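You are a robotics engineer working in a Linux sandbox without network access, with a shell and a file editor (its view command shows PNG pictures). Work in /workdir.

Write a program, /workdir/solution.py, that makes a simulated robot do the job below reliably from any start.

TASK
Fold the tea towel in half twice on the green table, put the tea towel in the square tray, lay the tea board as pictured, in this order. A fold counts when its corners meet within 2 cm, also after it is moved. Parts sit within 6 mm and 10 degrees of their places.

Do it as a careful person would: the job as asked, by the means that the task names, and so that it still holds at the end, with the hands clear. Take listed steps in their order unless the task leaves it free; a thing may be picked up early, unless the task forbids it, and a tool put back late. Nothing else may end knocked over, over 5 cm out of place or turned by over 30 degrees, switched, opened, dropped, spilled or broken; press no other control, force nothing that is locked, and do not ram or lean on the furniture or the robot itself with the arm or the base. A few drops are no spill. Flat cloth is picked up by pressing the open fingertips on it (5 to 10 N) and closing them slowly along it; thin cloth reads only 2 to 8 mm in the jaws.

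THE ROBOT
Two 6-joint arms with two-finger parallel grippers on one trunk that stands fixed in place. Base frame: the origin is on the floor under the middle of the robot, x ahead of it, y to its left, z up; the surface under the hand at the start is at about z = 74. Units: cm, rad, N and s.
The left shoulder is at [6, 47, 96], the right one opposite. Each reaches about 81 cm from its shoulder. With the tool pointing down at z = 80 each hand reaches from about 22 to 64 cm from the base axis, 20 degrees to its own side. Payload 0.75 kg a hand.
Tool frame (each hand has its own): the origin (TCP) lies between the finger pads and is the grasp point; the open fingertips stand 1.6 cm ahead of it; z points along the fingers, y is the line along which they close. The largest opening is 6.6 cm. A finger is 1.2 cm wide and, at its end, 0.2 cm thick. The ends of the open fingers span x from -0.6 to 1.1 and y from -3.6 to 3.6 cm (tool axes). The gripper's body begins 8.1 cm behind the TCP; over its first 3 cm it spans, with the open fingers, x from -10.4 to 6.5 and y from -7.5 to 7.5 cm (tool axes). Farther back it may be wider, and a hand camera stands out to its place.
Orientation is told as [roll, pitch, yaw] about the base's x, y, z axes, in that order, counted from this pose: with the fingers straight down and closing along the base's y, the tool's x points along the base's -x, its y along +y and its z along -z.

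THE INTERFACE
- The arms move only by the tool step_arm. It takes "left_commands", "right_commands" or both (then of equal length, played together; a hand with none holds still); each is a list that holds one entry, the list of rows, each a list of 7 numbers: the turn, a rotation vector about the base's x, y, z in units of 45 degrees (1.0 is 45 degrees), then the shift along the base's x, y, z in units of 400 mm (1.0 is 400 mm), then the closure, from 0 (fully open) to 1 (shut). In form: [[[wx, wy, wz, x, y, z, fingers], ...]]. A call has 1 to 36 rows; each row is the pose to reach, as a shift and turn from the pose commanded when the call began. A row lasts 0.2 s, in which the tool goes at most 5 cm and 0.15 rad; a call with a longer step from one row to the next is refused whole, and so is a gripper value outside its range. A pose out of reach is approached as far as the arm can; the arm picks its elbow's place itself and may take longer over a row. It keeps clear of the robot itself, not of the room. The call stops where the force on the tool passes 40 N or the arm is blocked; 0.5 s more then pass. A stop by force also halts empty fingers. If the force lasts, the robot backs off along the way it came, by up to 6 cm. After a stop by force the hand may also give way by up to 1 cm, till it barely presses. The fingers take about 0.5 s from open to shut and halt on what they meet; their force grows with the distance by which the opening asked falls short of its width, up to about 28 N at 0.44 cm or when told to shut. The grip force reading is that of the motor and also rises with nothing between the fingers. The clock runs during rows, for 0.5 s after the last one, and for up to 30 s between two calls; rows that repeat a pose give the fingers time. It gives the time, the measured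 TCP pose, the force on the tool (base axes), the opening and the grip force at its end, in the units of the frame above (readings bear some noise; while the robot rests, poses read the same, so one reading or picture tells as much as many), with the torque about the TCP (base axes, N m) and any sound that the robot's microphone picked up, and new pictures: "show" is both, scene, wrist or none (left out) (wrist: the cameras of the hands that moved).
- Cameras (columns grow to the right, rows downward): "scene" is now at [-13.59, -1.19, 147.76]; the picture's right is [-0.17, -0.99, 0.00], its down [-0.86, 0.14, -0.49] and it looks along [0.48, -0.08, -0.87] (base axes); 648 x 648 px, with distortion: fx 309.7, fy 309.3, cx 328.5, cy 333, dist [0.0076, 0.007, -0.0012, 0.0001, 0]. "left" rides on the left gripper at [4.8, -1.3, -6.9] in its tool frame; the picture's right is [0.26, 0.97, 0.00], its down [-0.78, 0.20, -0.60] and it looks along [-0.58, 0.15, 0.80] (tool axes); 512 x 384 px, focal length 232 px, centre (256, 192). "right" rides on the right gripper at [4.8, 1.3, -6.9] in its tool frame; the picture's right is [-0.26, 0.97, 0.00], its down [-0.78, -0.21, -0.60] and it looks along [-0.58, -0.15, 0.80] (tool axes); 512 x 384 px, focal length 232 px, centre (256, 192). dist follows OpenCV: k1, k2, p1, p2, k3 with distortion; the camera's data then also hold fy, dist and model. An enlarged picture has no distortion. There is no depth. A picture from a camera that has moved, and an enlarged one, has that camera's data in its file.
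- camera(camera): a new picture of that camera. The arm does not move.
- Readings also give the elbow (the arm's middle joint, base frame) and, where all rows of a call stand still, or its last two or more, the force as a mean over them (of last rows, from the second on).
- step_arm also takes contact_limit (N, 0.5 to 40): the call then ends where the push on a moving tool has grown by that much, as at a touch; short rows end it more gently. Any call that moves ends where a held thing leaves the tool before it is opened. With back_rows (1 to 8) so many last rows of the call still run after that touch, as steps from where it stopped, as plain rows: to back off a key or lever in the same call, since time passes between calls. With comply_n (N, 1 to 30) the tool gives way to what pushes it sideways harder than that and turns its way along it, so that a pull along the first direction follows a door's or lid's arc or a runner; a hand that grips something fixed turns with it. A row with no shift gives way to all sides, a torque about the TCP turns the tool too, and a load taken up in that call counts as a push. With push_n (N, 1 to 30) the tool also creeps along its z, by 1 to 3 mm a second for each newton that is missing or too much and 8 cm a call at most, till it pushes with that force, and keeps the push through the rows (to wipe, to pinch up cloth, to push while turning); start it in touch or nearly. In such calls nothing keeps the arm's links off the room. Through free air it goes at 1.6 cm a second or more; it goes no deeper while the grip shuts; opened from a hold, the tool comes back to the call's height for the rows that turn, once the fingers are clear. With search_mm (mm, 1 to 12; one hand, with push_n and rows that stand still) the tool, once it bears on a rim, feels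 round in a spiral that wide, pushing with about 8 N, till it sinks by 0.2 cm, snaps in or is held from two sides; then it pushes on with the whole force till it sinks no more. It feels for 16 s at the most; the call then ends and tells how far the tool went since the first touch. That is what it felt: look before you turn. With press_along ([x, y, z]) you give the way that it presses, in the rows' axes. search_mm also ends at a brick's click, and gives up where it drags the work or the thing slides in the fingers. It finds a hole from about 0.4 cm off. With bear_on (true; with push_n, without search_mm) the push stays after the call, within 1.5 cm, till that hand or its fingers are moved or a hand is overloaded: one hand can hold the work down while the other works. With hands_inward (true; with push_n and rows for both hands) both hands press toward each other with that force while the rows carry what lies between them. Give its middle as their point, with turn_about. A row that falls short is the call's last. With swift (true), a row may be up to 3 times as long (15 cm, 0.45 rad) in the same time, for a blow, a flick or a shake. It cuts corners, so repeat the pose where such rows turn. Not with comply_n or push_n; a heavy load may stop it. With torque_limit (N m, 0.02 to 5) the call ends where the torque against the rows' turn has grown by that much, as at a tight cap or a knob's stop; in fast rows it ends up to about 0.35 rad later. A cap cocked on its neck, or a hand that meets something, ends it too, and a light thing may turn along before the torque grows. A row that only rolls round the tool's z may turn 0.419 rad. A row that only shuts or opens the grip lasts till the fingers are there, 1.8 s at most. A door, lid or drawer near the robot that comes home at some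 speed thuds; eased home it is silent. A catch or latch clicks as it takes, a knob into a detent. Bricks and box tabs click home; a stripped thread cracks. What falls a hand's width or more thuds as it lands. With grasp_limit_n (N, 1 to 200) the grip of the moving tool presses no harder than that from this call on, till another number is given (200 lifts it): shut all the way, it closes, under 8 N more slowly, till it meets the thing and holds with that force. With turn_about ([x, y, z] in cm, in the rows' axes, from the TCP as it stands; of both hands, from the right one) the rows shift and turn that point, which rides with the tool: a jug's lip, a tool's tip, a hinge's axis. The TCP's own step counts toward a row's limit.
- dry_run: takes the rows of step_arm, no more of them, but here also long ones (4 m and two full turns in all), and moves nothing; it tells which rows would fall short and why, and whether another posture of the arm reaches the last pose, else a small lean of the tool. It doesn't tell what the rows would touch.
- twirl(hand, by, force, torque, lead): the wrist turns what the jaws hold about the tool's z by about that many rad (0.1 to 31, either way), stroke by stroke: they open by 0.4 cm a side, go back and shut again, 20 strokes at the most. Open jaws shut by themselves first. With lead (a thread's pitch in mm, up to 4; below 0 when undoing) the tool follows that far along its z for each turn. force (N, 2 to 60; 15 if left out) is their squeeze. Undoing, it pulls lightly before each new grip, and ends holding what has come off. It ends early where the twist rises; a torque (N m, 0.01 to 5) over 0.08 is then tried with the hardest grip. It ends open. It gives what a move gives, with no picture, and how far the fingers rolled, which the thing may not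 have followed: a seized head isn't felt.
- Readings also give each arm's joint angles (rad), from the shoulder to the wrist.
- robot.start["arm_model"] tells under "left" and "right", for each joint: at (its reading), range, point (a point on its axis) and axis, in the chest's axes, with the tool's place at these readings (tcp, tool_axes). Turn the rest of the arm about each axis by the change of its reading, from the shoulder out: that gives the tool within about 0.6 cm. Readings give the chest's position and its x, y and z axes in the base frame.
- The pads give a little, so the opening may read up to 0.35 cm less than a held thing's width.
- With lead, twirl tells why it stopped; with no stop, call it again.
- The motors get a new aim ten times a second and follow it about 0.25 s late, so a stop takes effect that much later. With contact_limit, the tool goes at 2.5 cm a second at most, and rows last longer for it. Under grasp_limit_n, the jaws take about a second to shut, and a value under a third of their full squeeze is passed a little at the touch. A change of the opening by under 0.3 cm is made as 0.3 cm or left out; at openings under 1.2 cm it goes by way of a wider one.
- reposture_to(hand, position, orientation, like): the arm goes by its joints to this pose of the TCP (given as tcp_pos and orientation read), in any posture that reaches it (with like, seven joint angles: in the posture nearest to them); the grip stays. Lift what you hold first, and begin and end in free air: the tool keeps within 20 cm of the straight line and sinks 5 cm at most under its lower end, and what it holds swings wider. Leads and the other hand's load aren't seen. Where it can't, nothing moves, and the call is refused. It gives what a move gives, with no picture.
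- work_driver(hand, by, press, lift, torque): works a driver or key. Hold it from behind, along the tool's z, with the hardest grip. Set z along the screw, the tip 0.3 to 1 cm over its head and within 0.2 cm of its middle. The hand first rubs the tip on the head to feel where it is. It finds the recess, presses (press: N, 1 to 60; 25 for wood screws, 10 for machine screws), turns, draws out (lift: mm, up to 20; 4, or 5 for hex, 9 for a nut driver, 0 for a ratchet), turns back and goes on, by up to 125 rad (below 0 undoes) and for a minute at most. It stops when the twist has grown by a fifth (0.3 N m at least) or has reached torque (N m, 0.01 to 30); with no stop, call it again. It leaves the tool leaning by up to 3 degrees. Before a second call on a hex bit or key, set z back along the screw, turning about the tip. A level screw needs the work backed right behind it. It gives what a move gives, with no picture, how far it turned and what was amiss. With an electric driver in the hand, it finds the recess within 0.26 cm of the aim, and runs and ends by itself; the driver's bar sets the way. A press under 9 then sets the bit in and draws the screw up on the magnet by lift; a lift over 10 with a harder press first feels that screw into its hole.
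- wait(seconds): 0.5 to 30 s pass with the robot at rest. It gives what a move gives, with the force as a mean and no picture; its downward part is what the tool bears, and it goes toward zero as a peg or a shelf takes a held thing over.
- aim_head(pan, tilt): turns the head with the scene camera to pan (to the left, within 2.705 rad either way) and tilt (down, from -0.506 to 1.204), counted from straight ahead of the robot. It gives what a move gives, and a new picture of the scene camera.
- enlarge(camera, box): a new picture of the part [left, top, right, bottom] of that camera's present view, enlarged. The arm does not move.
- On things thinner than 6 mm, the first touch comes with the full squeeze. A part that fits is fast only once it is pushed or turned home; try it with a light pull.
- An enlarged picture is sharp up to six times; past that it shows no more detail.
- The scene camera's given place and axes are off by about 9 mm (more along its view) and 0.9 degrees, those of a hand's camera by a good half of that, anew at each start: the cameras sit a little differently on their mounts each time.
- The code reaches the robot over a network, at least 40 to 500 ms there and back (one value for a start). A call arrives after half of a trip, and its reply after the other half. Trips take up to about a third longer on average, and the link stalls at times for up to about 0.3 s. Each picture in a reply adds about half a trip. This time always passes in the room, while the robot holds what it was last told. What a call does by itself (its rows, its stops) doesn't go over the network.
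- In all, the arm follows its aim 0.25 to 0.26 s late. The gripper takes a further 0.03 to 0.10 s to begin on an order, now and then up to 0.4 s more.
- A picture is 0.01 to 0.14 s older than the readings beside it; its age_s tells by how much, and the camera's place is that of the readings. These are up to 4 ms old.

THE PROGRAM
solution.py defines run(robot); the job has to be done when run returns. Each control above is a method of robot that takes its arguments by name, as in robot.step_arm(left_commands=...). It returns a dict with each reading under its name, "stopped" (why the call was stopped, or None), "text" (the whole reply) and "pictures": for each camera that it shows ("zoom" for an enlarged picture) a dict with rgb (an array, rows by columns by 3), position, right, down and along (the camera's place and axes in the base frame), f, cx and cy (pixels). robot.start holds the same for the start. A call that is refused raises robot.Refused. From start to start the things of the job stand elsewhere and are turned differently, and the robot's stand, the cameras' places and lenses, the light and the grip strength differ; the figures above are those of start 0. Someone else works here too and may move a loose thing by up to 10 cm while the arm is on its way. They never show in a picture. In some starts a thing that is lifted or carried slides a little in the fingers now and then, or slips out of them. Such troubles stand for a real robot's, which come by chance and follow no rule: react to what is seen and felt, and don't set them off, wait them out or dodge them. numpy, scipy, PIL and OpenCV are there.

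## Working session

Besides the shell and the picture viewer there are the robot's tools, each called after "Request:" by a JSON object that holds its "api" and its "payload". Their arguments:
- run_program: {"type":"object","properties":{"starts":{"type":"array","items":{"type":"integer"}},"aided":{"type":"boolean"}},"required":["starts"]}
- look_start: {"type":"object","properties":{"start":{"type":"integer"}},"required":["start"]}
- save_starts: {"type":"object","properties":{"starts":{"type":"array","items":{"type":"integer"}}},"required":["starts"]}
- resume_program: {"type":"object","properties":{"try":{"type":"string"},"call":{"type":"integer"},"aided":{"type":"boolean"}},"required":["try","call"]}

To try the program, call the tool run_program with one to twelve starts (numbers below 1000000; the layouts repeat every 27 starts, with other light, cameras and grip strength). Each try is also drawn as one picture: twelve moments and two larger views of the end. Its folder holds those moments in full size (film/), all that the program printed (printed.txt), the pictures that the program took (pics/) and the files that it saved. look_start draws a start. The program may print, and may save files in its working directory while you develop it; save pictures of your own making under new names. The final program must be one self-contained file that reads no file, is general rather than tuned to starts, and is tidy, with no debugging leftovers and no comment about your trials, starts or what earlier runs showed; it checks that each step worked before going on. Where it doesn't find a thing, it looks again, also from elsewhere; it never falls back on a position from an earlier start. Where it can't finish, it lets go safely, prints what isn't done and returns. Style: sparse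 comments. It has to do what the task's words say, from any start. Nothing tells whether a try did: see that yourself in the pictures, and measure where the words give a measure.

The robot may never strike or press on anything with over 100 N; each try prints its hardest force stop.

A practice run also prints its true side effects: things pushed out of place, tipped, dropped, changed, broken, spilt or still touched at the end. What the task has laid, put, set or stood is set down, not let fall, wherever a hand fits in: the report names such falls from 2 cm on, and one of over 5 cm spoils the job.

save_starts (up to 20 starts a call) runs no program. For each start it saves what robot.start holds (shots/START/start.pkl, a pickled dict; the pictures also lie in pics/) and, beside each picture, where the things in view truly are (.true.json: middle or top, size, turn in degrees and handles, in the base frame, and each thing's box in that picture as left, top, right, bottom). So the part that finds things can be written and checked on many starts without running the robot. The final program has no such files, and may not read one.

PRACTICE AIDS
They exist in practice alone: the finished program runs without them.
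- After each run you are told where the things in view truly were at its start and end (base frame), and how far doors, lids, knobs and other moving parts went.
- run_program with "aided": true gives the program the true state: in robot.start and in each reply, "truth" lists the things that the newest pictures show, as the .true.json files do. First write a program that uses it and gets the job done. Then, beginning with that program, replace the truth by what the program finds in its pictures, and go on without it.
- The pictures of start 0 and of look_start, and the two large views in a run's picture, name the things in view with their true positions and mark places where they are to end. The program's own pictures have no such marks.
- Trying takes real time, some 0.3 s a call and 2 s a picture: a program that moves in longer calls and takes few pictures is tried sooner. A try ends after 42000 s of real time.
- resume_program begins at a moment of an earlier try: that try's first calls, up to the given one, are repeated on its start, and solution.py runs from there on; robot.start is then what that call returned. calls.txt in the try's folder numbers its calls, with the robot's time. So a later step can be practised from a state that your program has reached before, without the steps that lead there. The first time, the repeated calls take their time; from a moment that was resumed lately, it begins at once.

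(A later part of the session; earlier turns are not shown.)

```bash
cd /workdir && cat src/a_core.py
```

```text
"""Fold the tea towel twice, put it in the tray, then lay the tea board. Units: cm, rad, N."""
from dataclasses import dataclass, replace
from functools import cache, cached_property
from itertools import islice, permutations

import cv2
import numpy as np
from scipy import ndimage
from scipy.optimize import least_squares
from scipy.sparse import coo_matrix
from scipy.sparse.csgraph import dijkstra
from scipy.spatial.distance import cdist
from scipy.spatial.transform import Rotation

TABLE = 74.0
HANDS = ("left", "right")
SHOULDER = {"left": np.array([6.0, 47.0, 96.0]), "right": np.array([6.0, -47.0, 96.0])}
UPPER_ARM, FOREARM, HAND_LENGTH = 30.585, 30.0, 20.0
TIP = 1.6
JAW = 6.6
UP = np.array([0.0, 0.0, 1.0])
FINGERS_DOWN = np.diag([-1.0, 1.0, -1.0])
FLANGE = np.array([[0.0, 0.0, 1.0], [0.0, 1.0, 0.0], [-1.0, 0.0, 0.0]])
WORK_AREA = (16.0, -70.0), (90.0, 56.0)
PARK = {"left": np.array([30.0, 45.0, 104.0]), "right": np.array([26.0, -52.0, 104.0])}


class Trouble(Exception):
    """A step did not work out."""


# ---------------------------------------------------------------- geometry

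def norm(v):
    return np.linalg.norm(v, axis=-1)


def unit(v):
    return v / np.maximum(norm(v), 1e-9)[..., None]


def wrap(angle):
    return (angle + np.pi) % (2 * np.pi) - np.pi


def heading(angle):
    return np.stack([np.cos(angle), np.sin(angle)], -1)


def angle_of(v):
    return np.arctan2(v[..., 1], v[..., 0])


def at(xy, z):
    xy = np.asarray(xy, float)[..., :2]
    return np.concatenate([xy, np.broadcast_to(z, xy.shape[:-1])[..., None]], -1)


def turn(vector):
    return cv2.Rodrigues(np.array(vector, float))[0]


def turn_vector(matrix):
    return Rotation.from_matrix(matrix).as_rotvec()


def rx(a):
    return turn([a, 0, 0])


def ry(a):
    return turn([0, a, 0])


def rz(a):
    return turn([0, 0, a])


def tool(yaw, lean=0.0, toward=0.0):
    """Tool axes: turned by yaw about the vertical, then the fingers leant toward a heading."""
    return turn([lean * np.sin(toward), -lean * np.cos(toward), 0]) @ rz(yaw) @ FINGERS_DOWN


def bearing(hand, point):
    return angle_of(np.asarray(point)[:2] - SHOULDER[hand][:2])


def lean_and_yaw(hand, position, axes):
    """Split tool axes into a lean vector and a yaw on the branch that the wrist can roll to."""
    side = np.cross(-UP, axes[:, 2])
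    lean = unit(side) * np.arctan2(norm(side), -axes[2, 2])
    yaw = angle_of((turn(-lean) @ axes @ FINGERS_DOWN)[:, 0])
    waist = bearing(hand, position - HAND_LENGTH * axes[:, 2])
    return np.append(lean[:2], waist + wrap(yaw - waist))


def forward(hand, q):
    waist = rz(q[0])
    forearm = waist @ ry(q[1] + q[2] - np.pi / 2)
    wrist = SHOULDER[hand] + UPPER_ARM * (waist @ ry(q[1]))[:, 2] + FOREARM * forearm[:, 0]
    axes = forearm @ rx(q[3]) @ ry(q[4]) @ rx(q[5]) @ FLANGE
    return wrist + HAND_LENGTH * axes[:, 2], axes


def inverse(hand, position, axes):
    wrist = position - HAND_LENGTH * axes[:, 2] - SHOULDER[hand]
    waist = angle_of(wrist)
    cosine = (wrist @ wrist - UPPER_ARM ** 2 - FOREARM ** 2) / (2 * UPPER_ARM * FOREARM)
    elbow = np.arccos(np.clip(cosine, -1, 1))
    shoulder = (np.arctan2(norm(wrist[:2]), wrist[2])
                - np.arctan2(FOREARM * np.sin(elbow), UPPER_ARM + FOREARM * np.cos(elbow)))
    m = (rz(waist) @ ry(shoulder + elbow - np.pi / 2)).T @ axes @ FLANGE.T
    return np.array([waist, shoulder, elbow, np.arctan2(m[1, 0], -m[2, 0]),
                     np.arccos(np.clip(m[0, 0], -1, 1)), np.arctan2(m[0, 1], m[0, 2])])


# An arm's errors: six encoder offsets, turn and shift of its camera, shift and tilt of its base, the shoulder's sag.
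ARM_SPREAD = np.r_[0.012, 0.008, 0.008, 0.04, 0.03, 0.05, [0.007] * 3, [0.4] * 3, 0.45, 0.25, 0.12, 0.003, 0.003, 0.001]
ARM_USUAL = np.r_[np.zeros(17), 0.0015]


def joint_errors(q, errors):
    moment = np.sin(q[1]) + 0.7 * np.sin(q[1] + q[2]) + 0.2 * np.sin(q[1] + q[2] + q[4])
    return errors[:6] + [0, errors[17] * moment, 0, 0, 0, 0]


def true_pose(hand, position, axes, errors):
    q = inverse(hand, position, axes)
    position, axes = forward(hand, q + joint_errors(q, errors))
    tilt = turn([errors[15], errors[16], 0])
    return SHOULDER[hand] + errors[12:15] + tilt @ (position - SHOULDER[hand]), tilt @ axes


def nominal_pose(hand, position, axes, errors):
    tilt = turn([errors[15], errors[16], 0]).T
    q = inverse(hand, SHOULDER[hand] + tilt @ (position - SHOULDER[hand] - errors[12:15]), tilt @ axes)
    return forward(hand, q - joint_errors(q, errors))


def friction(q):
    """How far each joint trails its aim while it slides."""
    return np.array([0.0027, 0.0128 + 0.0116 * abs(np.sin(q[1])), 0.008, 0.0015, 0.004, 0.0026])


def sag(q):
    return np.array([0.0, 0.03 * np.sin(q[1]), 0.0, 0.0, 0.0, 0.0])


def within_limits(aims):
    """Split the steps of all hands where one is too long for a row."""
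    split = {hand: rows[:1] for hand, rows in aims.items()}
    for k in range(len(next(iter(aims.values()))) - 1):
        steps = {hand: (rows[k + 1][0] - rows[k][0], turn_vector(rows[k + 1][1] @ rows[k][1].T))
                 for hand, rows in aims.items()}
        count = 1 + int(max(max(norm(shift) / 4.9, norm(spin) / 0.147) for shift, spin in steps.values()))
        for hand, (shift, spin) in steps.items():
            position, axes, _ = aims[hand][k]
            split[hand] += [(position + part * shift, turn(part * spin) @ axes, aims[hand][k + 1][2])
                            for part in np.arange(1, count + 1) / count]
    return split


def strain(hand, position, axes):
    """How near a pose is to the arm's limits: 0 is easy, above 1 is out of reach."""
    q = inverse(hand, position, axes)
    stretch = norm(position - HAND_LENGTH * axes[:, 2] - SHOULDER[hand])
    return max(0.0, (stretch - 55) / 4.3, (21 - stretch) / 4, (q[1] - 1.25) / 0.14, (abs(q[3]) - 1.0) / 0.6,
               (q[4] - 1.8) / 0.27, (0.45 - q[4]) / 0.25, (abs(q[5]) - 2.2) / 0.6)


def lean_to_reach(hand, point, stretch=58.0):
    """The least outward lean that brings the TCP to a point."""
    toward = bearing(hand, point)
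    for lean in np.arange(0, 1.3, 0.02):
        if norm(point - HAND_LENGTH * tool(0, lean, toward)[:, 2] - SHOULDER[hand]) < stretch:
            break
    return lean


def reaching(hand, point, yaw):
    return tool(yaw, lean_to_reach(hand, point), bearing(hand, point))


# ---------------------------------------------------------------- pictures

class View:
    """A picture with its pinhole camera; axes holds right, down and along as columns."""

    def __init__(self, rgb, f, centre, position, axes, green=None):
        self.rgb, self.f, self.centre = rgb, f, np.asarray(centre, float)
        self.position, self.axes, self.green = position, axes, green

    @classmethod
    def of(cls, picture):
        u, _, v = np.linalg.svd(np.stack([picture[k] for k in ("right", "down", "along")], 1))
        return cls(picture["rgb"], picture["f"], [picture["cx"] - 0.5, picture["cy"] - 0.5],
                   np.array(picture["position"], float), u @ v)

    def placed(self, position, axes, green=None):
        return View(self.rgb, self.f, self.centre, position, axes, green)

    def table_colour(self):
        colours = Grid(*WORK_AREA, 0.5).rectify(self, self.rgb, TABLE).reshape(-1, 3).astype(np.float32)
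        red, green, blue = colours.T
        return np.median(colours[(2 * green > 1.06 * (red + blue)) & (green > 0.95 * red) & (green > 40)], 0) + 2

    @cached_property
    def levels(self):
        """Log colours, with the green table at zero."""
        return np.log((cv2.GaussianBlur(self.rgb.astype(np.float32), (0, 0), 1.0) + 2) / self.green)

    @cached_property
    def tones(self):
        light = self.levels[..., 1]
        red, blue = self.levels[..., 0] - light, self.levels[..., 2] - light
        grey = (red > 0.06) & (red < 0.3) & (blue > -0.08) & (blue < 0.3)
        clay = (red > 0.4) & (red + blue > 0.33)
        cloth = (red + blue > 0.12) & (red < 0.26) & (blue > 0.0)
        masks = {"green": np.hypot(red, blue) < 0.085, "clay": clay, "dark clay": clay & (light < -1.45),
                 "wood": (blue < -0.25) & (np.abs(red + blue) < 0.2), "white": grey & (light > -0.45),
                 "steel": grey | ((light < -1.2) & (red < 0.4) & (blue > -0.1)), "cloth": cloth,
                 "blue": cloth & (blue > 0.125), "navy": cloth & (blue > 0.33), "lit": light > -0.4,
                 "seen": self.rgb.max(-1) > 0}
        return {name: mask.astype(np.float32) for name, mask in masks.items()}

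    def project(self, points):
        local = (points - self.position) @ self.axes
        return self.centre + self.f * local[..., :2] / np.maximum(local[..., 2:], 0.1)

    def ray(self, pixels):
        return at((np.asarray(pixels) - self.centre) / self.f, 1.0) @ self.axes.T

    def on_plane(self, pixels, z):
        rays = self.ray(pixels)
        return self.position + rays * ((z - self.position[2]) / np.minimum(rays[..., 2:], -1e-3))

    def pixels_per_cm(self, points):
        return self.f / np.maximum((points - self.position) @ self.axes[:, 2], 0.1)

    def inside(self, pixels, margin=1):
        return np.all((pixels >= margin) & (pixels < np.array(self.rgb.shape[1::-1]) - 1 - margin), -1)


def sample(image, pixels):
    pixels = np.asarray(pixels, np.float32)
    return cv2.remap(image, pixels[..., 0], pixels[..., 1], cv2.INTER_LINEAR)


def disc(radius):
    size = 2 * int(round(radius)) + 1
    return cv2.getStructuringElement(cv2.MORPH_ELLIPSE, (size, size))


def grown(mask, radius):
    return cv2.dilate(np.uint8(mask), disc(radius)) > 0


def shrunk(mask, radius):
    return cv2.erode(np.uint8(mask), disc(radius)) > 0


class Grid:
    """A patch of a level plane as an array: rows along x, columns along y."""

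    def __init__(self, low, high, step):
        self.low, self.step = np.asarray(low, float), step
        axes = [np.arange(a, b, step) for a, b in zip(low, high)]
        self.xy = np.stack(np.meshgrid(*axes, indexing="ij"), -1)
        self.shape = self.xy.shape[:2]

    def rectify(self, view, image, z):
        return sample(image, view.project(at(self.xy, z)))

    def read(self, image, xy):
        index = (np.asarray(xy)[..., :2] - self.low) / self.step
        flat = ndimage.map_coordinates(image, index.reshape(-1, 2).T, order=1)
        return flat.reshape(index.shape[:-1])

    def index(self, xy):
        index = np.round((np.asarray(xy)[..., :2] - self.low) / self.step).astype(int)
        return tuple(np.moveaxis(np.clip(index, 0, np.array(self.shape) - 1), -1, 0))

    def distance_to(self, mask):
        return cv2.distanceTransform(np.uint8(~mask), cv2.DIST_L2, cv2.DIST_MASK_PRECISE).clip(0, 1e3) * self.step

    def outline(self, mask):
        return self.low + self.step * cv2.convexHull(np.argwhere(mask).astype(np.int32))[:, 0]

    def peak(self, image):
        return self.xy[np.unravel_index(np.argmax(image), self.shape)]

    def ring_mean(self, image, inner, outer):
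        n = int(outer / self.step) + 1
        radius = np.hypot(*np.mgrid[-n:n + 1, -n:n + 1]) * self.step
        kernel = ((radius >= inner) & (radius <= outer)).astype(np.float32)
        return cv2.filter2D(image.astype(np.float32), -1, kernel / kernel.sum(), borderType=cv2.BORDER_CONSTANT)


# ---------------------------------------------------------------- the robot

class Rig:
    """The robot in true coordinates: readings and commands pass through the calibration."""

    def __init__(self, robot):
        self.robot, self.reading = robot, robot.start
        self.errors = {hand: ARM_USUAL for hand in HANDS}
        self.head_errors = np.zeros(6)
        self.closure = {hand: 0.0 for hand in HANDS}
        self.aim = {hand: self.joints(hand) - sag(self.joints(hand)) for hand in HANDS}
        self.lens = {name: View.of(picture) for name, picture in robot.start["pictures"].items()}
        self.green = {name: view.table_colour() for name, view in self.lens.items()}
        self.mount = {}
        for hand in HANDS:
            position, axes = self.read_pose(hand)
            self.mount[hand] = (axes.T @ (self.lens[hand].position - position), axes.T @ self.lens[hand].axes)

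    def read_pose(self, hand):
        axes = Rotation.from_euler("xyz", self.reading[hand + "_orientation"]).as_matrix() @ FINGERS_DOWN
        return np.array(self.reading[hand + "_tcp_pos"]), axes

    def pose(self, hand):
        return true_pose(hand, *self.read_pose(hand), self.errors[hand])

    def position(self, hand):
        return self.pose(hand)[0]

    def axes(self, hand):
        return self.pose(hand)[1]

    def opening(self, hand):
        return self.reading[hand + "_opening"]

    def true_camera(self, camera, view, errors=None):
        """Where a camera really is, given the place that came with its picture."""
        if camera == "scene":
            errors = self.head_errors if errors is None else errors
            return view.position + errors[3:], turn(errors[:3]) @ view.axes
        errors = self.errors[camera] if errors is None else errors
        offset, turned = self.mount[camera]
        axes = view.axes @ turned.T
        position, axes = true_pose(camera, view.position - axes @ offset, axes, errors)
        return position + axes @ (offset + errors[9:12]), axes @ turned @ turn(errors[6:9])

    def calibrated(self, camera, view):
        return view.placed(*self.true_camera(camera, view), self.green[camera])

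    def camera_now(self, camera):
        lens = self.lens[camera]
        if camera != "scene":
            position, axes = self.read_pose(camera)
            lens = lens.placed(position + axes @ self.mount[camera][0], axes @ self.mount[camera][1])
        return self.calibrated(camera, lens)

    def aim_head(self, pan, tilt):
        self.reading = self.robot.aim_head(pan=pan, tilt=tilt)
        self.lens["scene"] = View.of(self.reading["pictures"]["scene"])

    def raw_look(self, camera, points, margin=0.0):
        """A picture enlarged on some points, with a margin in cm round them."""
        lens = self.camera_now(camera)
        size = np.array(lens.rgb.shape[1::-1])
        points = np.reshape(points, (-1, 3))
        pixels, pad = lens.project(points), margin * lens.pixels_per_cm(points)[:, None]
        low, high = (pixels - pad).min(0), (pixels + pad).max(0)
        box = size * np.clip(np.max((high - low) / size), 1 / 6, 1)
        if box[0] > 0.9 * size[0] and camera != "scene":
            return View.of(self.robot.camera(camera=camera)["pictures"][camera])
        corner = np.clip((low + high - box) / 2, 0, size - box)
        reply = self.robot.enlarge(camera=camera, box=[int(v) for v in (*corner, *(corner + box))])
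        return View.of(reply["pictures"]["zoom"])

    def look(self, camera, points, margin=0.0):
        return self.calibrated(camera, self.raw_look(camera, points, margin))

    def raw_panorama(self):
        """The whole work area as one sharp picture of the scene camera."""
        tiles = [self.raw_look("scene", at([[21, y + 19], [21, y - 19], [96, y]], TABLE), 2) for y in (-44, -6, 32)]
        f = max(tile.f for tile in tiles)
        lows = [-tile.centre * f / tile.f for tile in tiles]
        highs = [low + np.array(tile.rgb.shape[1::-1]) * f / tile.f for low, tile in zip(lows, tiles)]
        origin = np.min(lows, 0)
        size = tuple((np.max(highs, 0) - origin).astype(int).tolist())
        canvas = np.zeros((size[1], size[0], 3), np.uint8)
        for tile, low in zip(tiles, lows):
            affine = np.c_[np.eye(2) * f / tile.f, low - origin]
            covered = cv2.warpAffine(np.full(tile.rgb.shape[:2], 255, np.uint8), affine, size) == 255
            canvas[covered] = cv2.warpAffine(tile.rgb, affine, size)[covered]
        return View(canvas, f, -origin, tiles[0].position, tiles[0].axes)

    def joints(self, hand):
        return inverse(hand, *self.read_pose(hand))

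    def play(self, tracks, **options):
        """Run rows of true (position, axes, closure) for one or both hands; tells why it stopped."""
        before = {hand: self.joints(hand) for hand in tracks}
        aims, ends = {}, {}
        for hand, rows in tracks.items():
            q = before[hand]
            slack = np.clip(q - sag(q) - self.aim[hand], -friction(q), friction(q))
            aims[hand] = [(*forward(hand, q - slack - sag(q)), self.closure[hand])]
            for position, axes, closure in rows:
                last, q = q, inverse(hand, *nominal_pose(hand, position, axes, self.errors[hand]))
                slack = np.clip(slack - 8 * wrap(q - last), -friction(q), friction(q))
                aims[hand].append((*forward(hand, q - slack - sag(q)), closure))
            ends[hand] = q, slack
        stopped = self.send(within_limits(aims), options)
        for hand in tracks:
            q, (end, slack) = self.joints(hand), ends[hand]
            slid = (np.abs(q - before[hand]) > 0.004) & (np.abs(slack) >= friction(end)) | ("push_n" in options)
            self.aim[hand] = q - sag(q) - np.clip(slack + ~slid * (q - end), -friction(q), friction(q))
        return stopped

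    def send(self, aims, options):
        for first in range(0, len(next(iter(aims.values()))) - 1, 36):
            commands = {}
            for hand, rows in aims.items():
                (position, axes, _), *rows = rows[first:first + 37]
                commands[hand + "_commands"] = [[
                    [*(turn_vector(a @ axes.T) / (np.pi / 4)).tolist(), *((p - position) / 40).tolist(),
                     float(np.clip(closure, 0, 1))] for p, a, closure in rows]]
                self.closure[hand] = rows[-1][2]
            self.reading = self.robot.step_arm(**commands, **options)
            if self.reading["stopped"]:
                return self.reading["stopped"]
        return None

    def move(self, goals, speed=4.2, spin=0.125, rows=1, **options):
        """Go through waypoints (position, axes, opening) in straight lines; None keeps a value."""
        state = {}
        for hand in goals:
            position, axes = self.pose(hand)
            state[hand] = np.r_[position, lean_and_yaw(hand, position, axes), self.closure[hand]]
        tracks = {hand: [] for hand in goals}
        for waypoints in zip(*goals.values()):
            ends = {}
            for hand, (position, axes, opening) in zip(goals, waypoints):
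                end = ends[hand] = state[hand].copy()
                if position is not None:
                    end[:3] = position
                if axes is not None:
                    end[3:6] = lean_and_yaw(hand, end[:3], axes)
                if opening is not None:
                    end[6] = 1 - opening / JAW
            count = int(np.ceil(max(rows, *(max(norm((ends[h] - state[h])[:3]) / speed,
                                                norm((ends[h] - state[h])[3:6]) / spin) for h in goals))))
            for hand in goals:
                for s in np.linspace(state[hand], ends[hand], count + 1)[1:]:
                    tracks[hand].append((s[:3], turn([s[3], s[4], 0]) @ tool(s[5]), s[6]))
            state = ends
        return self.play(tracks, **options)

    def go(self, hand, position=None, axes=None, opening=None, **options):
        return self.move({hand: [(position, axes, opening)]}, **options)

    def park(self, hands=HANDS):
        goals = {}
        for hand in hands:
            position = self.position(hand)
            raised = at(position, max(position[2], 92))
            goals[hand] = [(raised, None, None), (PARK[hand], tool(bearing(hand, PARK[hand])), JAW)]
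        self.move(goals)
```

```bash
cd /workdir && cat src/g_cloth.py src/d_scene.py src/e_porter.py
```

```text
# ---------------------------------------------------------------- seeing the towel

TOWEL = 28.5
CHECK = 3.45
PACE = 0.25


def printed(u, v):
    """How dark the checks are at places on the towel, counted from its white corner."""
    first, second = (np.clip(0.5 + (0.775 - np.abs((w + 0.45) % CHECK - CHECK / 2)) / 0.2, 0, 1) for w in (u, v))
    return first + second + 1.2 * first * second


def standardised(samples):
    return unit(samples - samples.mean(-1, keepdims=True))


def patch(along, across, step=0.2):
    return Grid((along[0], across[0]), (along[1] + 0.01, across[1] + 0.01), step).xy.reshape(-1, 2)


def left_of(direction):
    return np.stack([-direction[..., 1], direction[..., 0]], -1)


def crossing(first, second):
    """Where two lines meet, each given as a point and a normal."""
    return np.linalg.solve([first[1], second[1]], [first[0] @ first[1], second[0] @ second[1]])


class Cloth:
    """The towel seen from above: its outline, counter-clockwise, and where that is hem and corner."""

    def __init__(self, view, centre, floor, others, ground):
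        self.grid = grid = Grid(centre[:2] - 30, centre[:2] + 30, 0.1)
        red, light, blue = np.moveaxis(grid.rectify(view, view.levels, floor + 0.1), -1, 0)
        self.ink = blue - red - light
        self.mask = towel_patch(view, grid, others, ground[MAP.index(grid.xy)], floor + 0.1)
        if not self.mask.any():
            raise Trouble("the towel is not in sight")
        contours = cv2.findContours(np.uint8(self.mask.T), cv2.RETR_EXTERNAL, cv2.CHAIN_APPROX_NONE)[0]
        points = grid.low + grid.step * max(contours, key=len)[::-1, 0]
        points = ndimage.gaussian_filter1d(points, 1.5, axis=0, mode="wrap")
        way = np.cumsum(norm(points - np.roll(points, 1, 0)))
        self.outline = np.stack([np.interp(np.arange(way[0], way[-1], PACE), way, v) for v in points.T], 1)
        self.tangents = unit(ndimage.gaussian_filter1d(self.outline, 1 / PACE, axis=0, order=1, mode="wrap"))
        self.middle, self.area = grid.xy[self.mask].mean(0), self.mask.sum() * grid.step ** 2

    def likeness(self, origins, directions, points, patterns):
        """How well patches laid at origins along directions match each pattern, at best over small turns and shifts."""
        best = -1.0
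        for angle in (-0.14, -0.07, 0.0, 0.07, 0.14):
            along = heading(angle_of(directions) + angle)[:, None]
            for shift in (-0.15, 0.0, 0.15):
                xy = origins[:, None] + points[:, :1] * along + (points[:, 1:] + shift) * left_of(along)
                seen = sample(self.ink, (xy - self.grid.low)[..., ::-1] / self.grid.step)
                best = np.maximum(best, standardised(seen) @ standardised(patterns).T)
        return best

    @cached_property
    def hems(self):
        """For each point of the outline, its likeness to the towel's white hem and to its blue one."""
        points = patch((-1.9, 1.9), (0.15, 2.95))
        u, v = points.T
        patterns = [printed(u + phase, depth) for depth in (v, TOWEL - v) for phase in np.arange(16) * CHECK / 16]
        return self.likeness(self.outline, self.tangents, points, np.array(patterns)).reshape(-1, 2, 16).max(-1)

    @cached_property
    def tips(self):
        """The outline's sharp points as (index, turn of the outline there, likeness to a corner of the towel)."""
        arm = int(2.2 / PACE)
        onward, back = (unit(np.roll(self.outline, -k, 0) - self.outline) for k in (arm, -arm))
        bend = wrap(angle_of(onward) - angle_of(-back))
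        index = np.flatnonzero((bend > 0.7) & (bend == ndimage.maximum_filter1d(bend, 2 * arm + 1, mode="wrap")))
        points = patch((0.15, 3.0), (0.15, 3.0))
        u, v = points.T
        patterns = np.array([printed(a, b) for a in (u, TOWEL - u) for b in (v, TOWEL - v)])
        along = heading(angle_of(onward + back)[index] - np.pi / 4)
        match = np.max([self.likeness(self.outline[index] + shift * along, along, points, patterns)
                        for shift in (-0.3, -0.15, 0.0)], (0, 2))
        return list(zip(index, bend[index], match))

    def pairs(self):
        """Pairs of outline points to lift the towel by, the best first: (worth, first, second, known to be taut).

        Points on a hem are better than points on a fold, and best if they lie on the same hem.
        """
        count, likeness, kind = len(self.outline), self.hems.max(1), self.hems.argmax(1)
        corners, tips = (np.array([index for index, _, match in self.tips if match > least], int) for least in (0.9, 0.72))
        cramped = 4 - np.min(cdist(self.outline, self.outline[tips]), 1, initial=4)
        first, second = np.mgrid[:count:2, :count:2].reshape(2, -1)
        chord, steps = self.outline[second] - self.outline[first], (second - first) % count
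        length, hem = norm(chord), np.clip((likeness - 0.72) / 0.18, 0, 1)
        askew = sum(np.abs(wrap(angle_of(self.tangents[index]) - angle_of(chord))) for index in (first, second))
        hemmed = np.cumsum(np.tile(likeness > 0.85, 2)) * PACE
        hemmed = hemmed[first + steps] - hemmed[first]
        same = ((kind[first] == kind[second]) & (steps * PACE < 27)
                & np.all((corners - first[:, None]) % count > steps[:, None], 1))
        straight = np.clip(1.2 - askew, 0, 1)
        alone = 5 * hem - 1.2 * cramped
        worth = (0.5 * np.minimum(length, 41 - length) + alone[first] + alone[second]
                 + same * hem[first] * hem[second] * (3 + straight * (5 + 0.3 * np.minimum(hemmed, 20))))
        worth[(length < 9) | (length > 26) | (2 * steps > count)] = -np.inf
        taut = same & (straight == 1) & (hemmed > length - 2)
        while worth.max(initial=-np.inf) > -np.inf:
            best = np.argmax(worth)
            yield worth[best], first[best], second[best], taut[best]
            worth[np.abs(first - first[best]) + np.abs(second - second[best]) < 2.5 / PACE] = -np.inf

    def side(self, outward, low=-0.35, high=0.35):
        """A line along part of the side that faces a direction, as a point and its outward normal."""
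        ahead, aside = self.outline @ outward, self.outline @ left_of(outward)
        share = (aside - aside.min()) / np.ptp(aside) - 0.5
        facing = (share > low) & (share < high) & (self.tangents @ left_of(outward) > 0.7)
        points = self.outline[facing & (ahead > np.max(ahead[facing], initial=-np.inf) - 3)]
        if len(points) < 6:
            raise Trouble("the towel has no straight side")
        dx, dy, x, y = cv2.fitLine(np.float32(points), cv2.DIST_L1, 0, 0.01, 0.01)[:, 0].astype(float)
        normal = np.array([dy, -dx])
        return np.array([x, y]), normal * np.sign(normal @ outward)

    @cached_property
    def corners(self):
        """Where the four sides meet: near left, near right, far right, far left."""
        yaw = wrap(4 * enclosing_box(self.outline)[0][2]) / 4
        sides = [self.side(heading(yaw + quarter * np.pi / 2)) for quarter in (1, 2, 3, 0)]
        return np.array([crossing(sides[k], sides[(k + 1) % 4]) for k in range(4)])

    def flaws(self, width, length):
        """How far the sides differ from a rectangle's, how far the outline strays, and the worst lack at a corner."""
        corners = self.corners
        sides = np.roll(corners, -1, 0) - corners
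        inside = np.min([(self.outline - corner) @ left_of(unit(side)) for corner, side in zip(corners, sides)], 0)
        lack = [norm(self.outline - corner).min() for corner in corners]
        return norm(sides) - [width, length, width, length], np.abs(inside).max(), max(lack)

    def whiteness(self, outward):
        """Near 1 if the side that faces a direction is the white hem, near -1 if the opposite one is."""
        facing = self.tangents @ left_of(outward)
        white, blue = np.maximum(self.hems - 0.75, 0).T
        return np.tanh(np.sum((white - blue) * np.sign(facing) * (np.abs(facing) > 0.9)) / 3)

    def halfway(self, near, far, inward):
        """The middle of a side: there a white stripe ends, as counted from the white hem."""
        along, shifts = unit(far - near), np.arange(-1.7, 1.71, 0.05)
        points = (near + far) / 2 + shifts[:, None] * along
        xy = points[:, None] + np.arange(0.6, 4, 0.1)[:, None] * inward
        rise = np.mean(self.grid.read(self.ink, xy + 0.15 * along) - self.grid.read(self.ink, xy - 0.15 * along), 1)
        middle = points[np.argmax((np.abs(rise) + self.whiteness(-along) * rise) * np.exp(-shifts ** 2 / 3))]
        rim = self.outline[np.argmin(norm(self.outline - middle))]
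        return middle + ((rim - middle) @ inward) * inward

    def middle_line(self):
        """The middles of the left and the right side, and the direction from the one to the other."""
        near_left, near_right, far_right, far_left = self.corners
        across = unit(near_right + far_right - near_left - far_left)
        return [self.halfway(near_left, far_left, across), self.halfway(near_right, far_right, -across)], across


# ---------------------------------------------------------------- what stands where

TRAY_SIZE = np.array([21.5, 21.5])
TRAY_FLOOR, TRAY_RIM, BOARD_RIM = TABLE + 0.5, TABLE + 3.0, TABLE + 2.2
SQUARE = np.array([[1.0, 1.0], [-1.0, 1.0], [-1.0, -1.0], [1.0, -1.0]]) / 2
FOLDING_SIZE = np.array([36.0, 33.0])
MAP = Grid(*WORK_AREA, 0.4)


def within(place, size, xy):
    return np.all(np.abs((xy[..., :2] - place[:2]) @ rz(place[2])[:2, :2]) <= size / 2, -1)


def enclosing_box(points):
    """Place (x, y, yaw) and size of the least rectangle round some points, with its shorter side first."""
    centre, size, degrees = cv2.minAreaRect(np.float32(points))
    return np.append(centre, np.radians(degrees + 90 * (size[0] > size[1]))), np.sort(size)


def wooden_box(view, size):
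    grid = Grid(*WORK_AREA, 0.15)
    wood = grown(shrunk(grid.rectify(view, view.tones["wood"], TABLE + 1.3) > 0.5, 1), 1)
    labels, _ = ndimage.label(grown(wood, 3))
    for label in np.flatnonzero(np.bincount(labels[wood]) * grid.step ** 2 > 100):
        place, sides = enclosing_box(grid.outline(wood & (labels == label)))
        if np.all((sides > size - 1.5) & (sides < size + 3.5)):
            return place
    return None


def towel_patch(view, grid, others, ground, z):
    """The cells that the towel covers: its checks, and the white between them."""
    cloth, blue, navy, lit = (ground & (grid.rectify(view, view.tones[tone] * ~others, z) > 0.5)
                              for tone in ("cloth", "blue", "navy", "lit"))
    checked = np.min([grid.ring_mean(mask, 0, 4.5) for mask in (navy, blue & ~navy & lit, cloth & ~blue)], 0)
    if checked.max() < 0.07:
        return np.zeros(grid.shape, bool)
    speck = 0.25 / grid.step
    near = grid.distance_to(grown(shrunk(blue, speck), speck)) < 2.2
    labels, _ = ndimage.label(near & shrunk(grown(cloth, speck), speck))
    totals = np.bincount(labels[checked > checked.max() / 2])
    return ndimage.binary_fill_holes(labels == 1 + np.argmax(totals[1:]))


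class Scene:
    """The board, the tray, the tea things, the towel and whatever else is in the way, as last seen."""

    def __init__(self, rig, board, view):
        self.rig, self.board, self.tray = rig, board, None
        self.board_box = wooden_box(view, BOARD_SIZE)
        self.loose, self.laid = [], []
        self.study(view)

    def survey(self):
        self.rig.park()
        self.study(self.rig.calibrated("scene", self.rig.raw_panorama()))

    def study(self, view):
        self.view = view
        self.follow_board(wooden_box(view, BOARD_SIZE))
        tray = wooden_box(view, TRAY_SIZE)
        self.tray = self.tray if tray is None else tray
        if self.tray is None:
            raise Trouble("the tray is not in sight")
        self.loose = []
        known = self.spot(view, *WORK_AREA)
        self.ground = self.table_top(view)
        self.towel = towel_patch(view, MAP, known, self.ground, TABLE + 0.3)
        for place, size, top in ((self.board, BOARD_SIZE, BOARD_RIM), (self.tray, TRAY_SIZE, TRAY_RIM)):
            box = on_board(place, SQUARE * (size + 0.6))
            known |= fill_hull(np.zeros(known.shape, np.uint8), view.project(np.r_[at(box, TABLE), at(box, top)])) > 0
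        self.map_clutter(view, known)

    def follow_board(self, box):
        if box is None or self.board_box is None:
            return
        turned = wrap(2 * (box[2] - self.board_box[2])) / 2
        if norm(box[:2] - self.board_box[:2]) > 0.4 or abs(turned) > 0.03:
            motion = np.append(box[:2], turned)
            for thing in self.laid:
                thing.foot = on_board(motion, thing.foot - at(self.board_box, 0.0))
                thing.yaw += turned
            self.board = np.append(on_board(motion, self.board[:2] - self.board_box[:2]), self.board[2] + turned)
            self.board_box = box

    def missing(self, kind):
        return kind.count - sum(thing.kind is kind for thing in self.loose + self.laid)

    def pixels_of_things(self, view):
        pixels = np.zeros(view.rgb.shape[:2], bool)
        for thing in self.laid + self.loose:
            pixels |= silhouette(view, thing) > 0
        return pixels

    def spot(self, view, low, high):
        """Add the things that a view shows and that are not known yet; gives the pixels of all known ones."""
        known = self.pixels_of_things(view)
        found = [thing for kind in KINDS if self.missing(kind) for thing in find(view, kind, low, high, TABLE)]
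        for thing in found:
            thing.proof -= 0.15 * (thing.kind is LID)
        for thing in sorted(found, key=lambda thing: -thing.proof):
            pixels = silhouette(view, thing) > 0
            if thing.proof > 0.6 and self.missing(thing.kind) and known[pixels].mean() < 0.5:
                rim = thing.kind.rims[0][1]
                raised = at(view.on_plane(view.project(thing.foot + rim * UP), DECK + rim), DECK)
                if within(self.board, BOARD_SIZE, raised):
                    thing.foot = raised
                self.loose.append(thing)
                known |= pixels
        return grown(known, 3)

    def table_top(self, view):
        green = shrunk(MAP.rectify(view, view.tones["green"] * view.tones["lit"], TABLE) > 0.5, 2)
        labels, _ = ndimage.label(green)
        green &= np.bincount(labels[green], minlength=labels.max() + 1)[labels] > 300
        top = np.argwhere(grown(green, 2) | within(self.board, BOARD_SIZE, MAP.xy))[:, ::-1]
        return fill_hull(np.zeros(MAP.shape, np.uint8), top) > 0

    def map_clutter(self, view, known):
        """The heights of unknown things, as far as their silhouettes allow."""
        strange = np.float32(grown(shrunk((view.tones["green"] == 0) & ~known, 2), 2))
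        column = shrunk(self.ground, 3) & (MAP.rectify(view, view.tones["seen"], TABLE) > 0.5)
        rise = np.zeros(MAP.shape)
        for height in np.arange(0.3, 16):
            column &= MAP.rectify(view, 1 - strange, TABLE + height) < 0.5
            rise += column
        self.clutter = TABLE + np.where(grown(self.towel, 2), 0, np.where(rise > 15, 30, np.minimum(rise, 8)))

    def floor(self, xy):
        if within(self.board, BOARD_SIZE, xy):
            return DECK
        return TRAY_FLOOR if within(self.tray, TRAY_SIZE, xy) else TABLE

    def heights(self, without=(), towel=4.0):
        heights = np.maximum(self.clutter, TABLE + self.towel * np.minimum(0.5 + MAP.distance_to(~self.towel), towel))
        for place, size, rim, floor in ((self.board, BOARD_SIZE, BOARD_RIM, DECK),
                                        (self.tray, TRAY_SIZE, TRAY_RIM, TRAY_FLOOR)):
            level = np.where(within(place, size - 1.8, MAP.xy), floor, rim)
            heights = np.maximum(heights, level * within(place, size, MAP.xy))
        for thing in self.loose + self.laid:
            if thing not in without:
                heights = np.maximum(heights, np.maximum(body_heights(thing), limb_heights(thing)))
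        return heights

    def folding_place(self):
        """The middle of the patch of table that suits both hands best and needs the least clearing."""
        window = tuple(int(side / MAP.step) | 1 for side in FOLDING_SIZE[::-1])
        blocked = (self.heights(self.loose, towel=0) > TABLE) | ~self.ground
        cost = 300 * (1 - cv2.blur(np.float32(~blocked), window, borderType=cv2.BORDER_CONSTANT))
        cost += 0.2 * np.abs(MAP.xy[..., 0] - 44) + 0.1 * np.abs(MAP.xy[..., 1])
        for thing in self.loose:
            cost += 0.5 * within(at(thing.foot, 0.0), FOLDING_SIZE + 2 * thing.kind.span, MAP.xy)
        return MAP.peak(-cv2.GaussianBlur(cost, (0, 0), 1.5))


def body_heights(thing):
    radii, heights = np.array(thing.kind.outline[::-1]).T
    widest = np.argmax(radii) + 1
    distance = norm(MAP.xy - thing.foot[:2])
    return (thing.foot[2] + np.interp(distance, radii[:widest], heights[:widest])) * (distance < radii.max())


def limb_heights(thing):
    limbs = thing.kind is POT and within(np.append(thing.foot[:2], thing.yaw), np.array([13.0, 1.2]), MAP.xy)
    return (thing.foot[2] + 5.3) * limbs * np.ones(MAP.shape)


# ---------------------------------------------------------------- planning grasps and ways

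LEANS = np.radians([0, 10, 20, 30, 38, 45, 50, 55, 60])
YAWS = np.radians(np.arange(0, 360, 10))


@cache
def gripper_points(opening):
    """Points on the gripper's hull in tool axes, each with how far it lies behind the fingertips."""
    points = [[x, side * (opening / 2 + y), TIP - back] for back in (0, 0.7, 1.4, 2.2, 3.5, 5, 6.5, 8) for side in (1, -1)
              for x in (-0.6 - 0.1 * back, 0, 0.6 + 0.22 * back) for y in (0, 0.3 + 0.33 * back)]
    points += [[x, y, -6.4] for x in (3.0, 6.5) for y in (-2.5, 0, 2.5)]
    points += [[x, y, z] for x in (-3.5, 0, 3.5) for y in (-7.5, -5.2, 5.2, 7.5) for z in (-8.1, -12)]
    points += [[x, y, z] for z, back in ((-8.1, -10.4), (-10.7, -10.4), (-13.3, -12.3), (-16, -12.3))
               for x in np.linspace(back, 6.5, 8) for y in (-3.3, 0, 3.3)]
    points += [[x, y, z] for x in (-5, 0, 5) for y in (-4, 0, 4) for z in (-19, -22.5)]
    return np.array(points), np.minimum(TIP - np.array(points)[:, 2], 9)


class Room:
    """Tells how far the gripper stays from a map of heights."""

    def __init__(self, heights):
        self.levels = TABLE + np.r_[np.arange(0, 10, 0.25), 20]
        self.gaps = np.stack([MAP.distance_to(heights > level + 0.01) for level in self.levels]) - MAP.step / 2

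    def spare(self, position, axes, opening):
        points, back = gripper_points(opening)
        points = position + points @ axes.T
        level = np.searchsorted(self.levels, points[:, 2] + 0.05 - 0.1 * back) - 1
        gaps = self.gaps[(np.maximum(level, 0), *MAP.index(points))]
        return np.where((level < 0) & (back > 2), -1, gaps - 0.08 * back).min()


def grasp_pose(thing, lean, yaw):
    kind, axes = thing.kind, tool(yaw, lean, yaw)
    height = kind.grip + (0.1 if kind is POT else 0.3) * np.sin(lean)
    return thing.foot + height * UP + (kind.depth - TIP) * axes[:, 2], axes


def grasp_costs(hand, thing, room):
    """What each grasp costs, by lean and by yaw from the thing's own; infinite if blocked or out of reach."""
    costs = np.full((len(LEANS), len(YAWS)), np.inf)
    distance = norm((thing.foot - SHOULDER[hand])[:2])
    off = np.abs(wrap(thing.yaw + YAWS - bearing(hand, thing.foot)))
    for row, lean in enumerate(LEANS):
        near_enough = np.hypot(distance - 22 * np.sin(lean) * np.cos(off), 20 * np.sin(lean) * np.sin(off)) < 60
        for column in np.flatnonzero(near_enough & (off < (1.5 if row else 2.7))):
            position, axes = grasp_pose(thing, lean, thing.yaw + YAWS[column])
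            spare = room.spare(position, axes, thing.kind.jaws())
            effort = strain(hand, position, axes) if spare > 0.1 else 1
            if effort < 1:
                costs[row, column] = 1.5 * effort ** 2 + 3 * max(0, 1 - spare) + 0.15 * off[column]
    return costs + LEANS[:, None] * (1.5 if thing.kind in (CUP, INFUSER, LID) else 2.5)


@dataclass
class Plan:
    cost: float
    hand: str
    lean: float
    taking: float   # the hand's yaw from the thing's own, where it is taken and where it is set down
    setting: float


def best_plan(kind, taking, setting):
    """Join the grasp costs of both hands at two places. The pot keeps its yaw in the hand."""
    plans = []
    for hand in HANDS:
        if kind is POT:
            total = taking[hand] + setting[hand]
            row, first = np.unravel_index(np.argmin(total), total.shape)
            last = first
        else:
            total = taking[hand].min(1) + setting[hand].min(1)
            row = np.argmin(total)
            first, last = np.argmin(taking[hand][row]), np.argmin(setting[hand][row])
        plans.append(Plan(total.min(), hand, LEANS[row], YAWS[first], YAWS[last]))
    return min(plans, key=lambda plan: plan.cost)


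def shortest_way(cost, start, end):
    """The cheapest way over the map, smoothed, in steps of about 1 cm."""
    cost = cost[::2, ::2]
    node = np.arange(cost.size).reshape(cost.shape)
    pairs = [(node[:-1], node[1:]), (node[:, :-1], node[:, 1:]), (node[:-1, :-1], node[1:, 1:]),
             (node[:-1, 1:], node[1:, :-1])]
    a, b = (np.concatenate([pair[k].ravel() for pair in pairs]) for k in (0, 1))
    xy = MAP.xy[::2, ::2].reshape(-1, 2)
    graph = coo_matrix((norm(xy[a] - xy[b]) * (cost.flat[a] + cost.flat[b]), (a, b)), shape=(cost.size,) * 2)
    first, last = (np.argmin(norm(xy - point[:2])) for point in (start, end))
    onward = dijkstra(graph, directed=False, indices=last, return_predecessors=True)[1]
    nodes = [first]
    while nodes[-1] != last:
        nodes.append(onward[nodes[-1]])
    way = np.vstack([start[:2], xy[nodes][1:-1], end[:2]])
    straight = np.linspace(way[0], way[-1], len(way))
    way[1:-1] = (straight + ndimage.gaussian_filter1d(way - straight, 1.5, axis=0))[1:-1]
    return way


def carry_route(scene, thing, place, plan):
    """Waypoints that keep a held thing low, round what stands in the way where that is possible."""
    hand, kind = plan.hand, thing.kind
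    heights = scene.heights([thing], towel=6.5).astype(np.float32)
    tall = heights > TABLE + 20
    heights[tall] = TABLE
    radius = norm(MAP.xy - SHOULDER[hand][:2])
    ends = [norm((end.foot - SHOULDER[hand])[:2]) for end in (thing, place)]
    awkward = np.maximum(radius - max(*ends, 55), 0) + np.maximum(min(*ends, 27 + 20 * np.sin(plan.lean)) - radius, 0)
    rise = cv2.dilate(heights, disc((kind.span + 2.4) / MAP.step)) - TABLE
    awkward += 3 * np.maximum(13 - MAP.distance_to(tall), 0) + 2 * ~shrunk(scene.ground, 6)
    way = shortest_way(1 + 0.3 * rise ** 2 + 5 * awkward, thing.foot, place.foot)
    offs = [wrap(end.yaw + yaw - bearing(hand, end.foot)) for end, yaw in ((thing, plan.taking), (place, plan.setting))]
    count = int(max(len(way) / 3.2, abs(offs[1] - offs[0]) / 0.1)) + 2
    way = np.stack([np.interp(np.linspace(0, len(way) - 1, count), np.arange(len(way)), v) for v in way.T], 1)
    padded = cv2.dilate(heights, disc(1.2 / MAP.step))
    body = np.vstack([at(radius * CIRCLE[::4], 0.0) for radius in np.arange(0.1, kind.radius + 0.2, 0.7)])
    poses, needs = [], []
    for xy, off in zip(way, np.linspace(*offs, count)):
        yaw = bearing(hand, xy) + off
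        position, axes = grasp_pose(Thing(kind, at(xy, 0.0)), plan.lean, yaw)
        points = [at(xy, 0.0) + body, position + gripper_points(kind.width)[0] @ axes.T]
        for limb in POT_LIMBS if kind is POT else ():
            points.append(at(xy + limb[:, :1] * heading(yaw - plan.taking), limb[:, 1] - 0.8))
        points = np.vstack(points)
        poses.append((position, axes))
        needs.append(np.max(padded[MAP.index(points)] - points[:, 2]) + 1.7)
    needs = ndimage.maximum_filter1d(needs, 3)
    needs = np.max([need - 2.5 * np.abs(np.arange(count) - k) for k, need in enumerate(needs)], 0)
    return [(position + need * UP, axes, None) for (position, axes), need in zip(poses, needs)]
```

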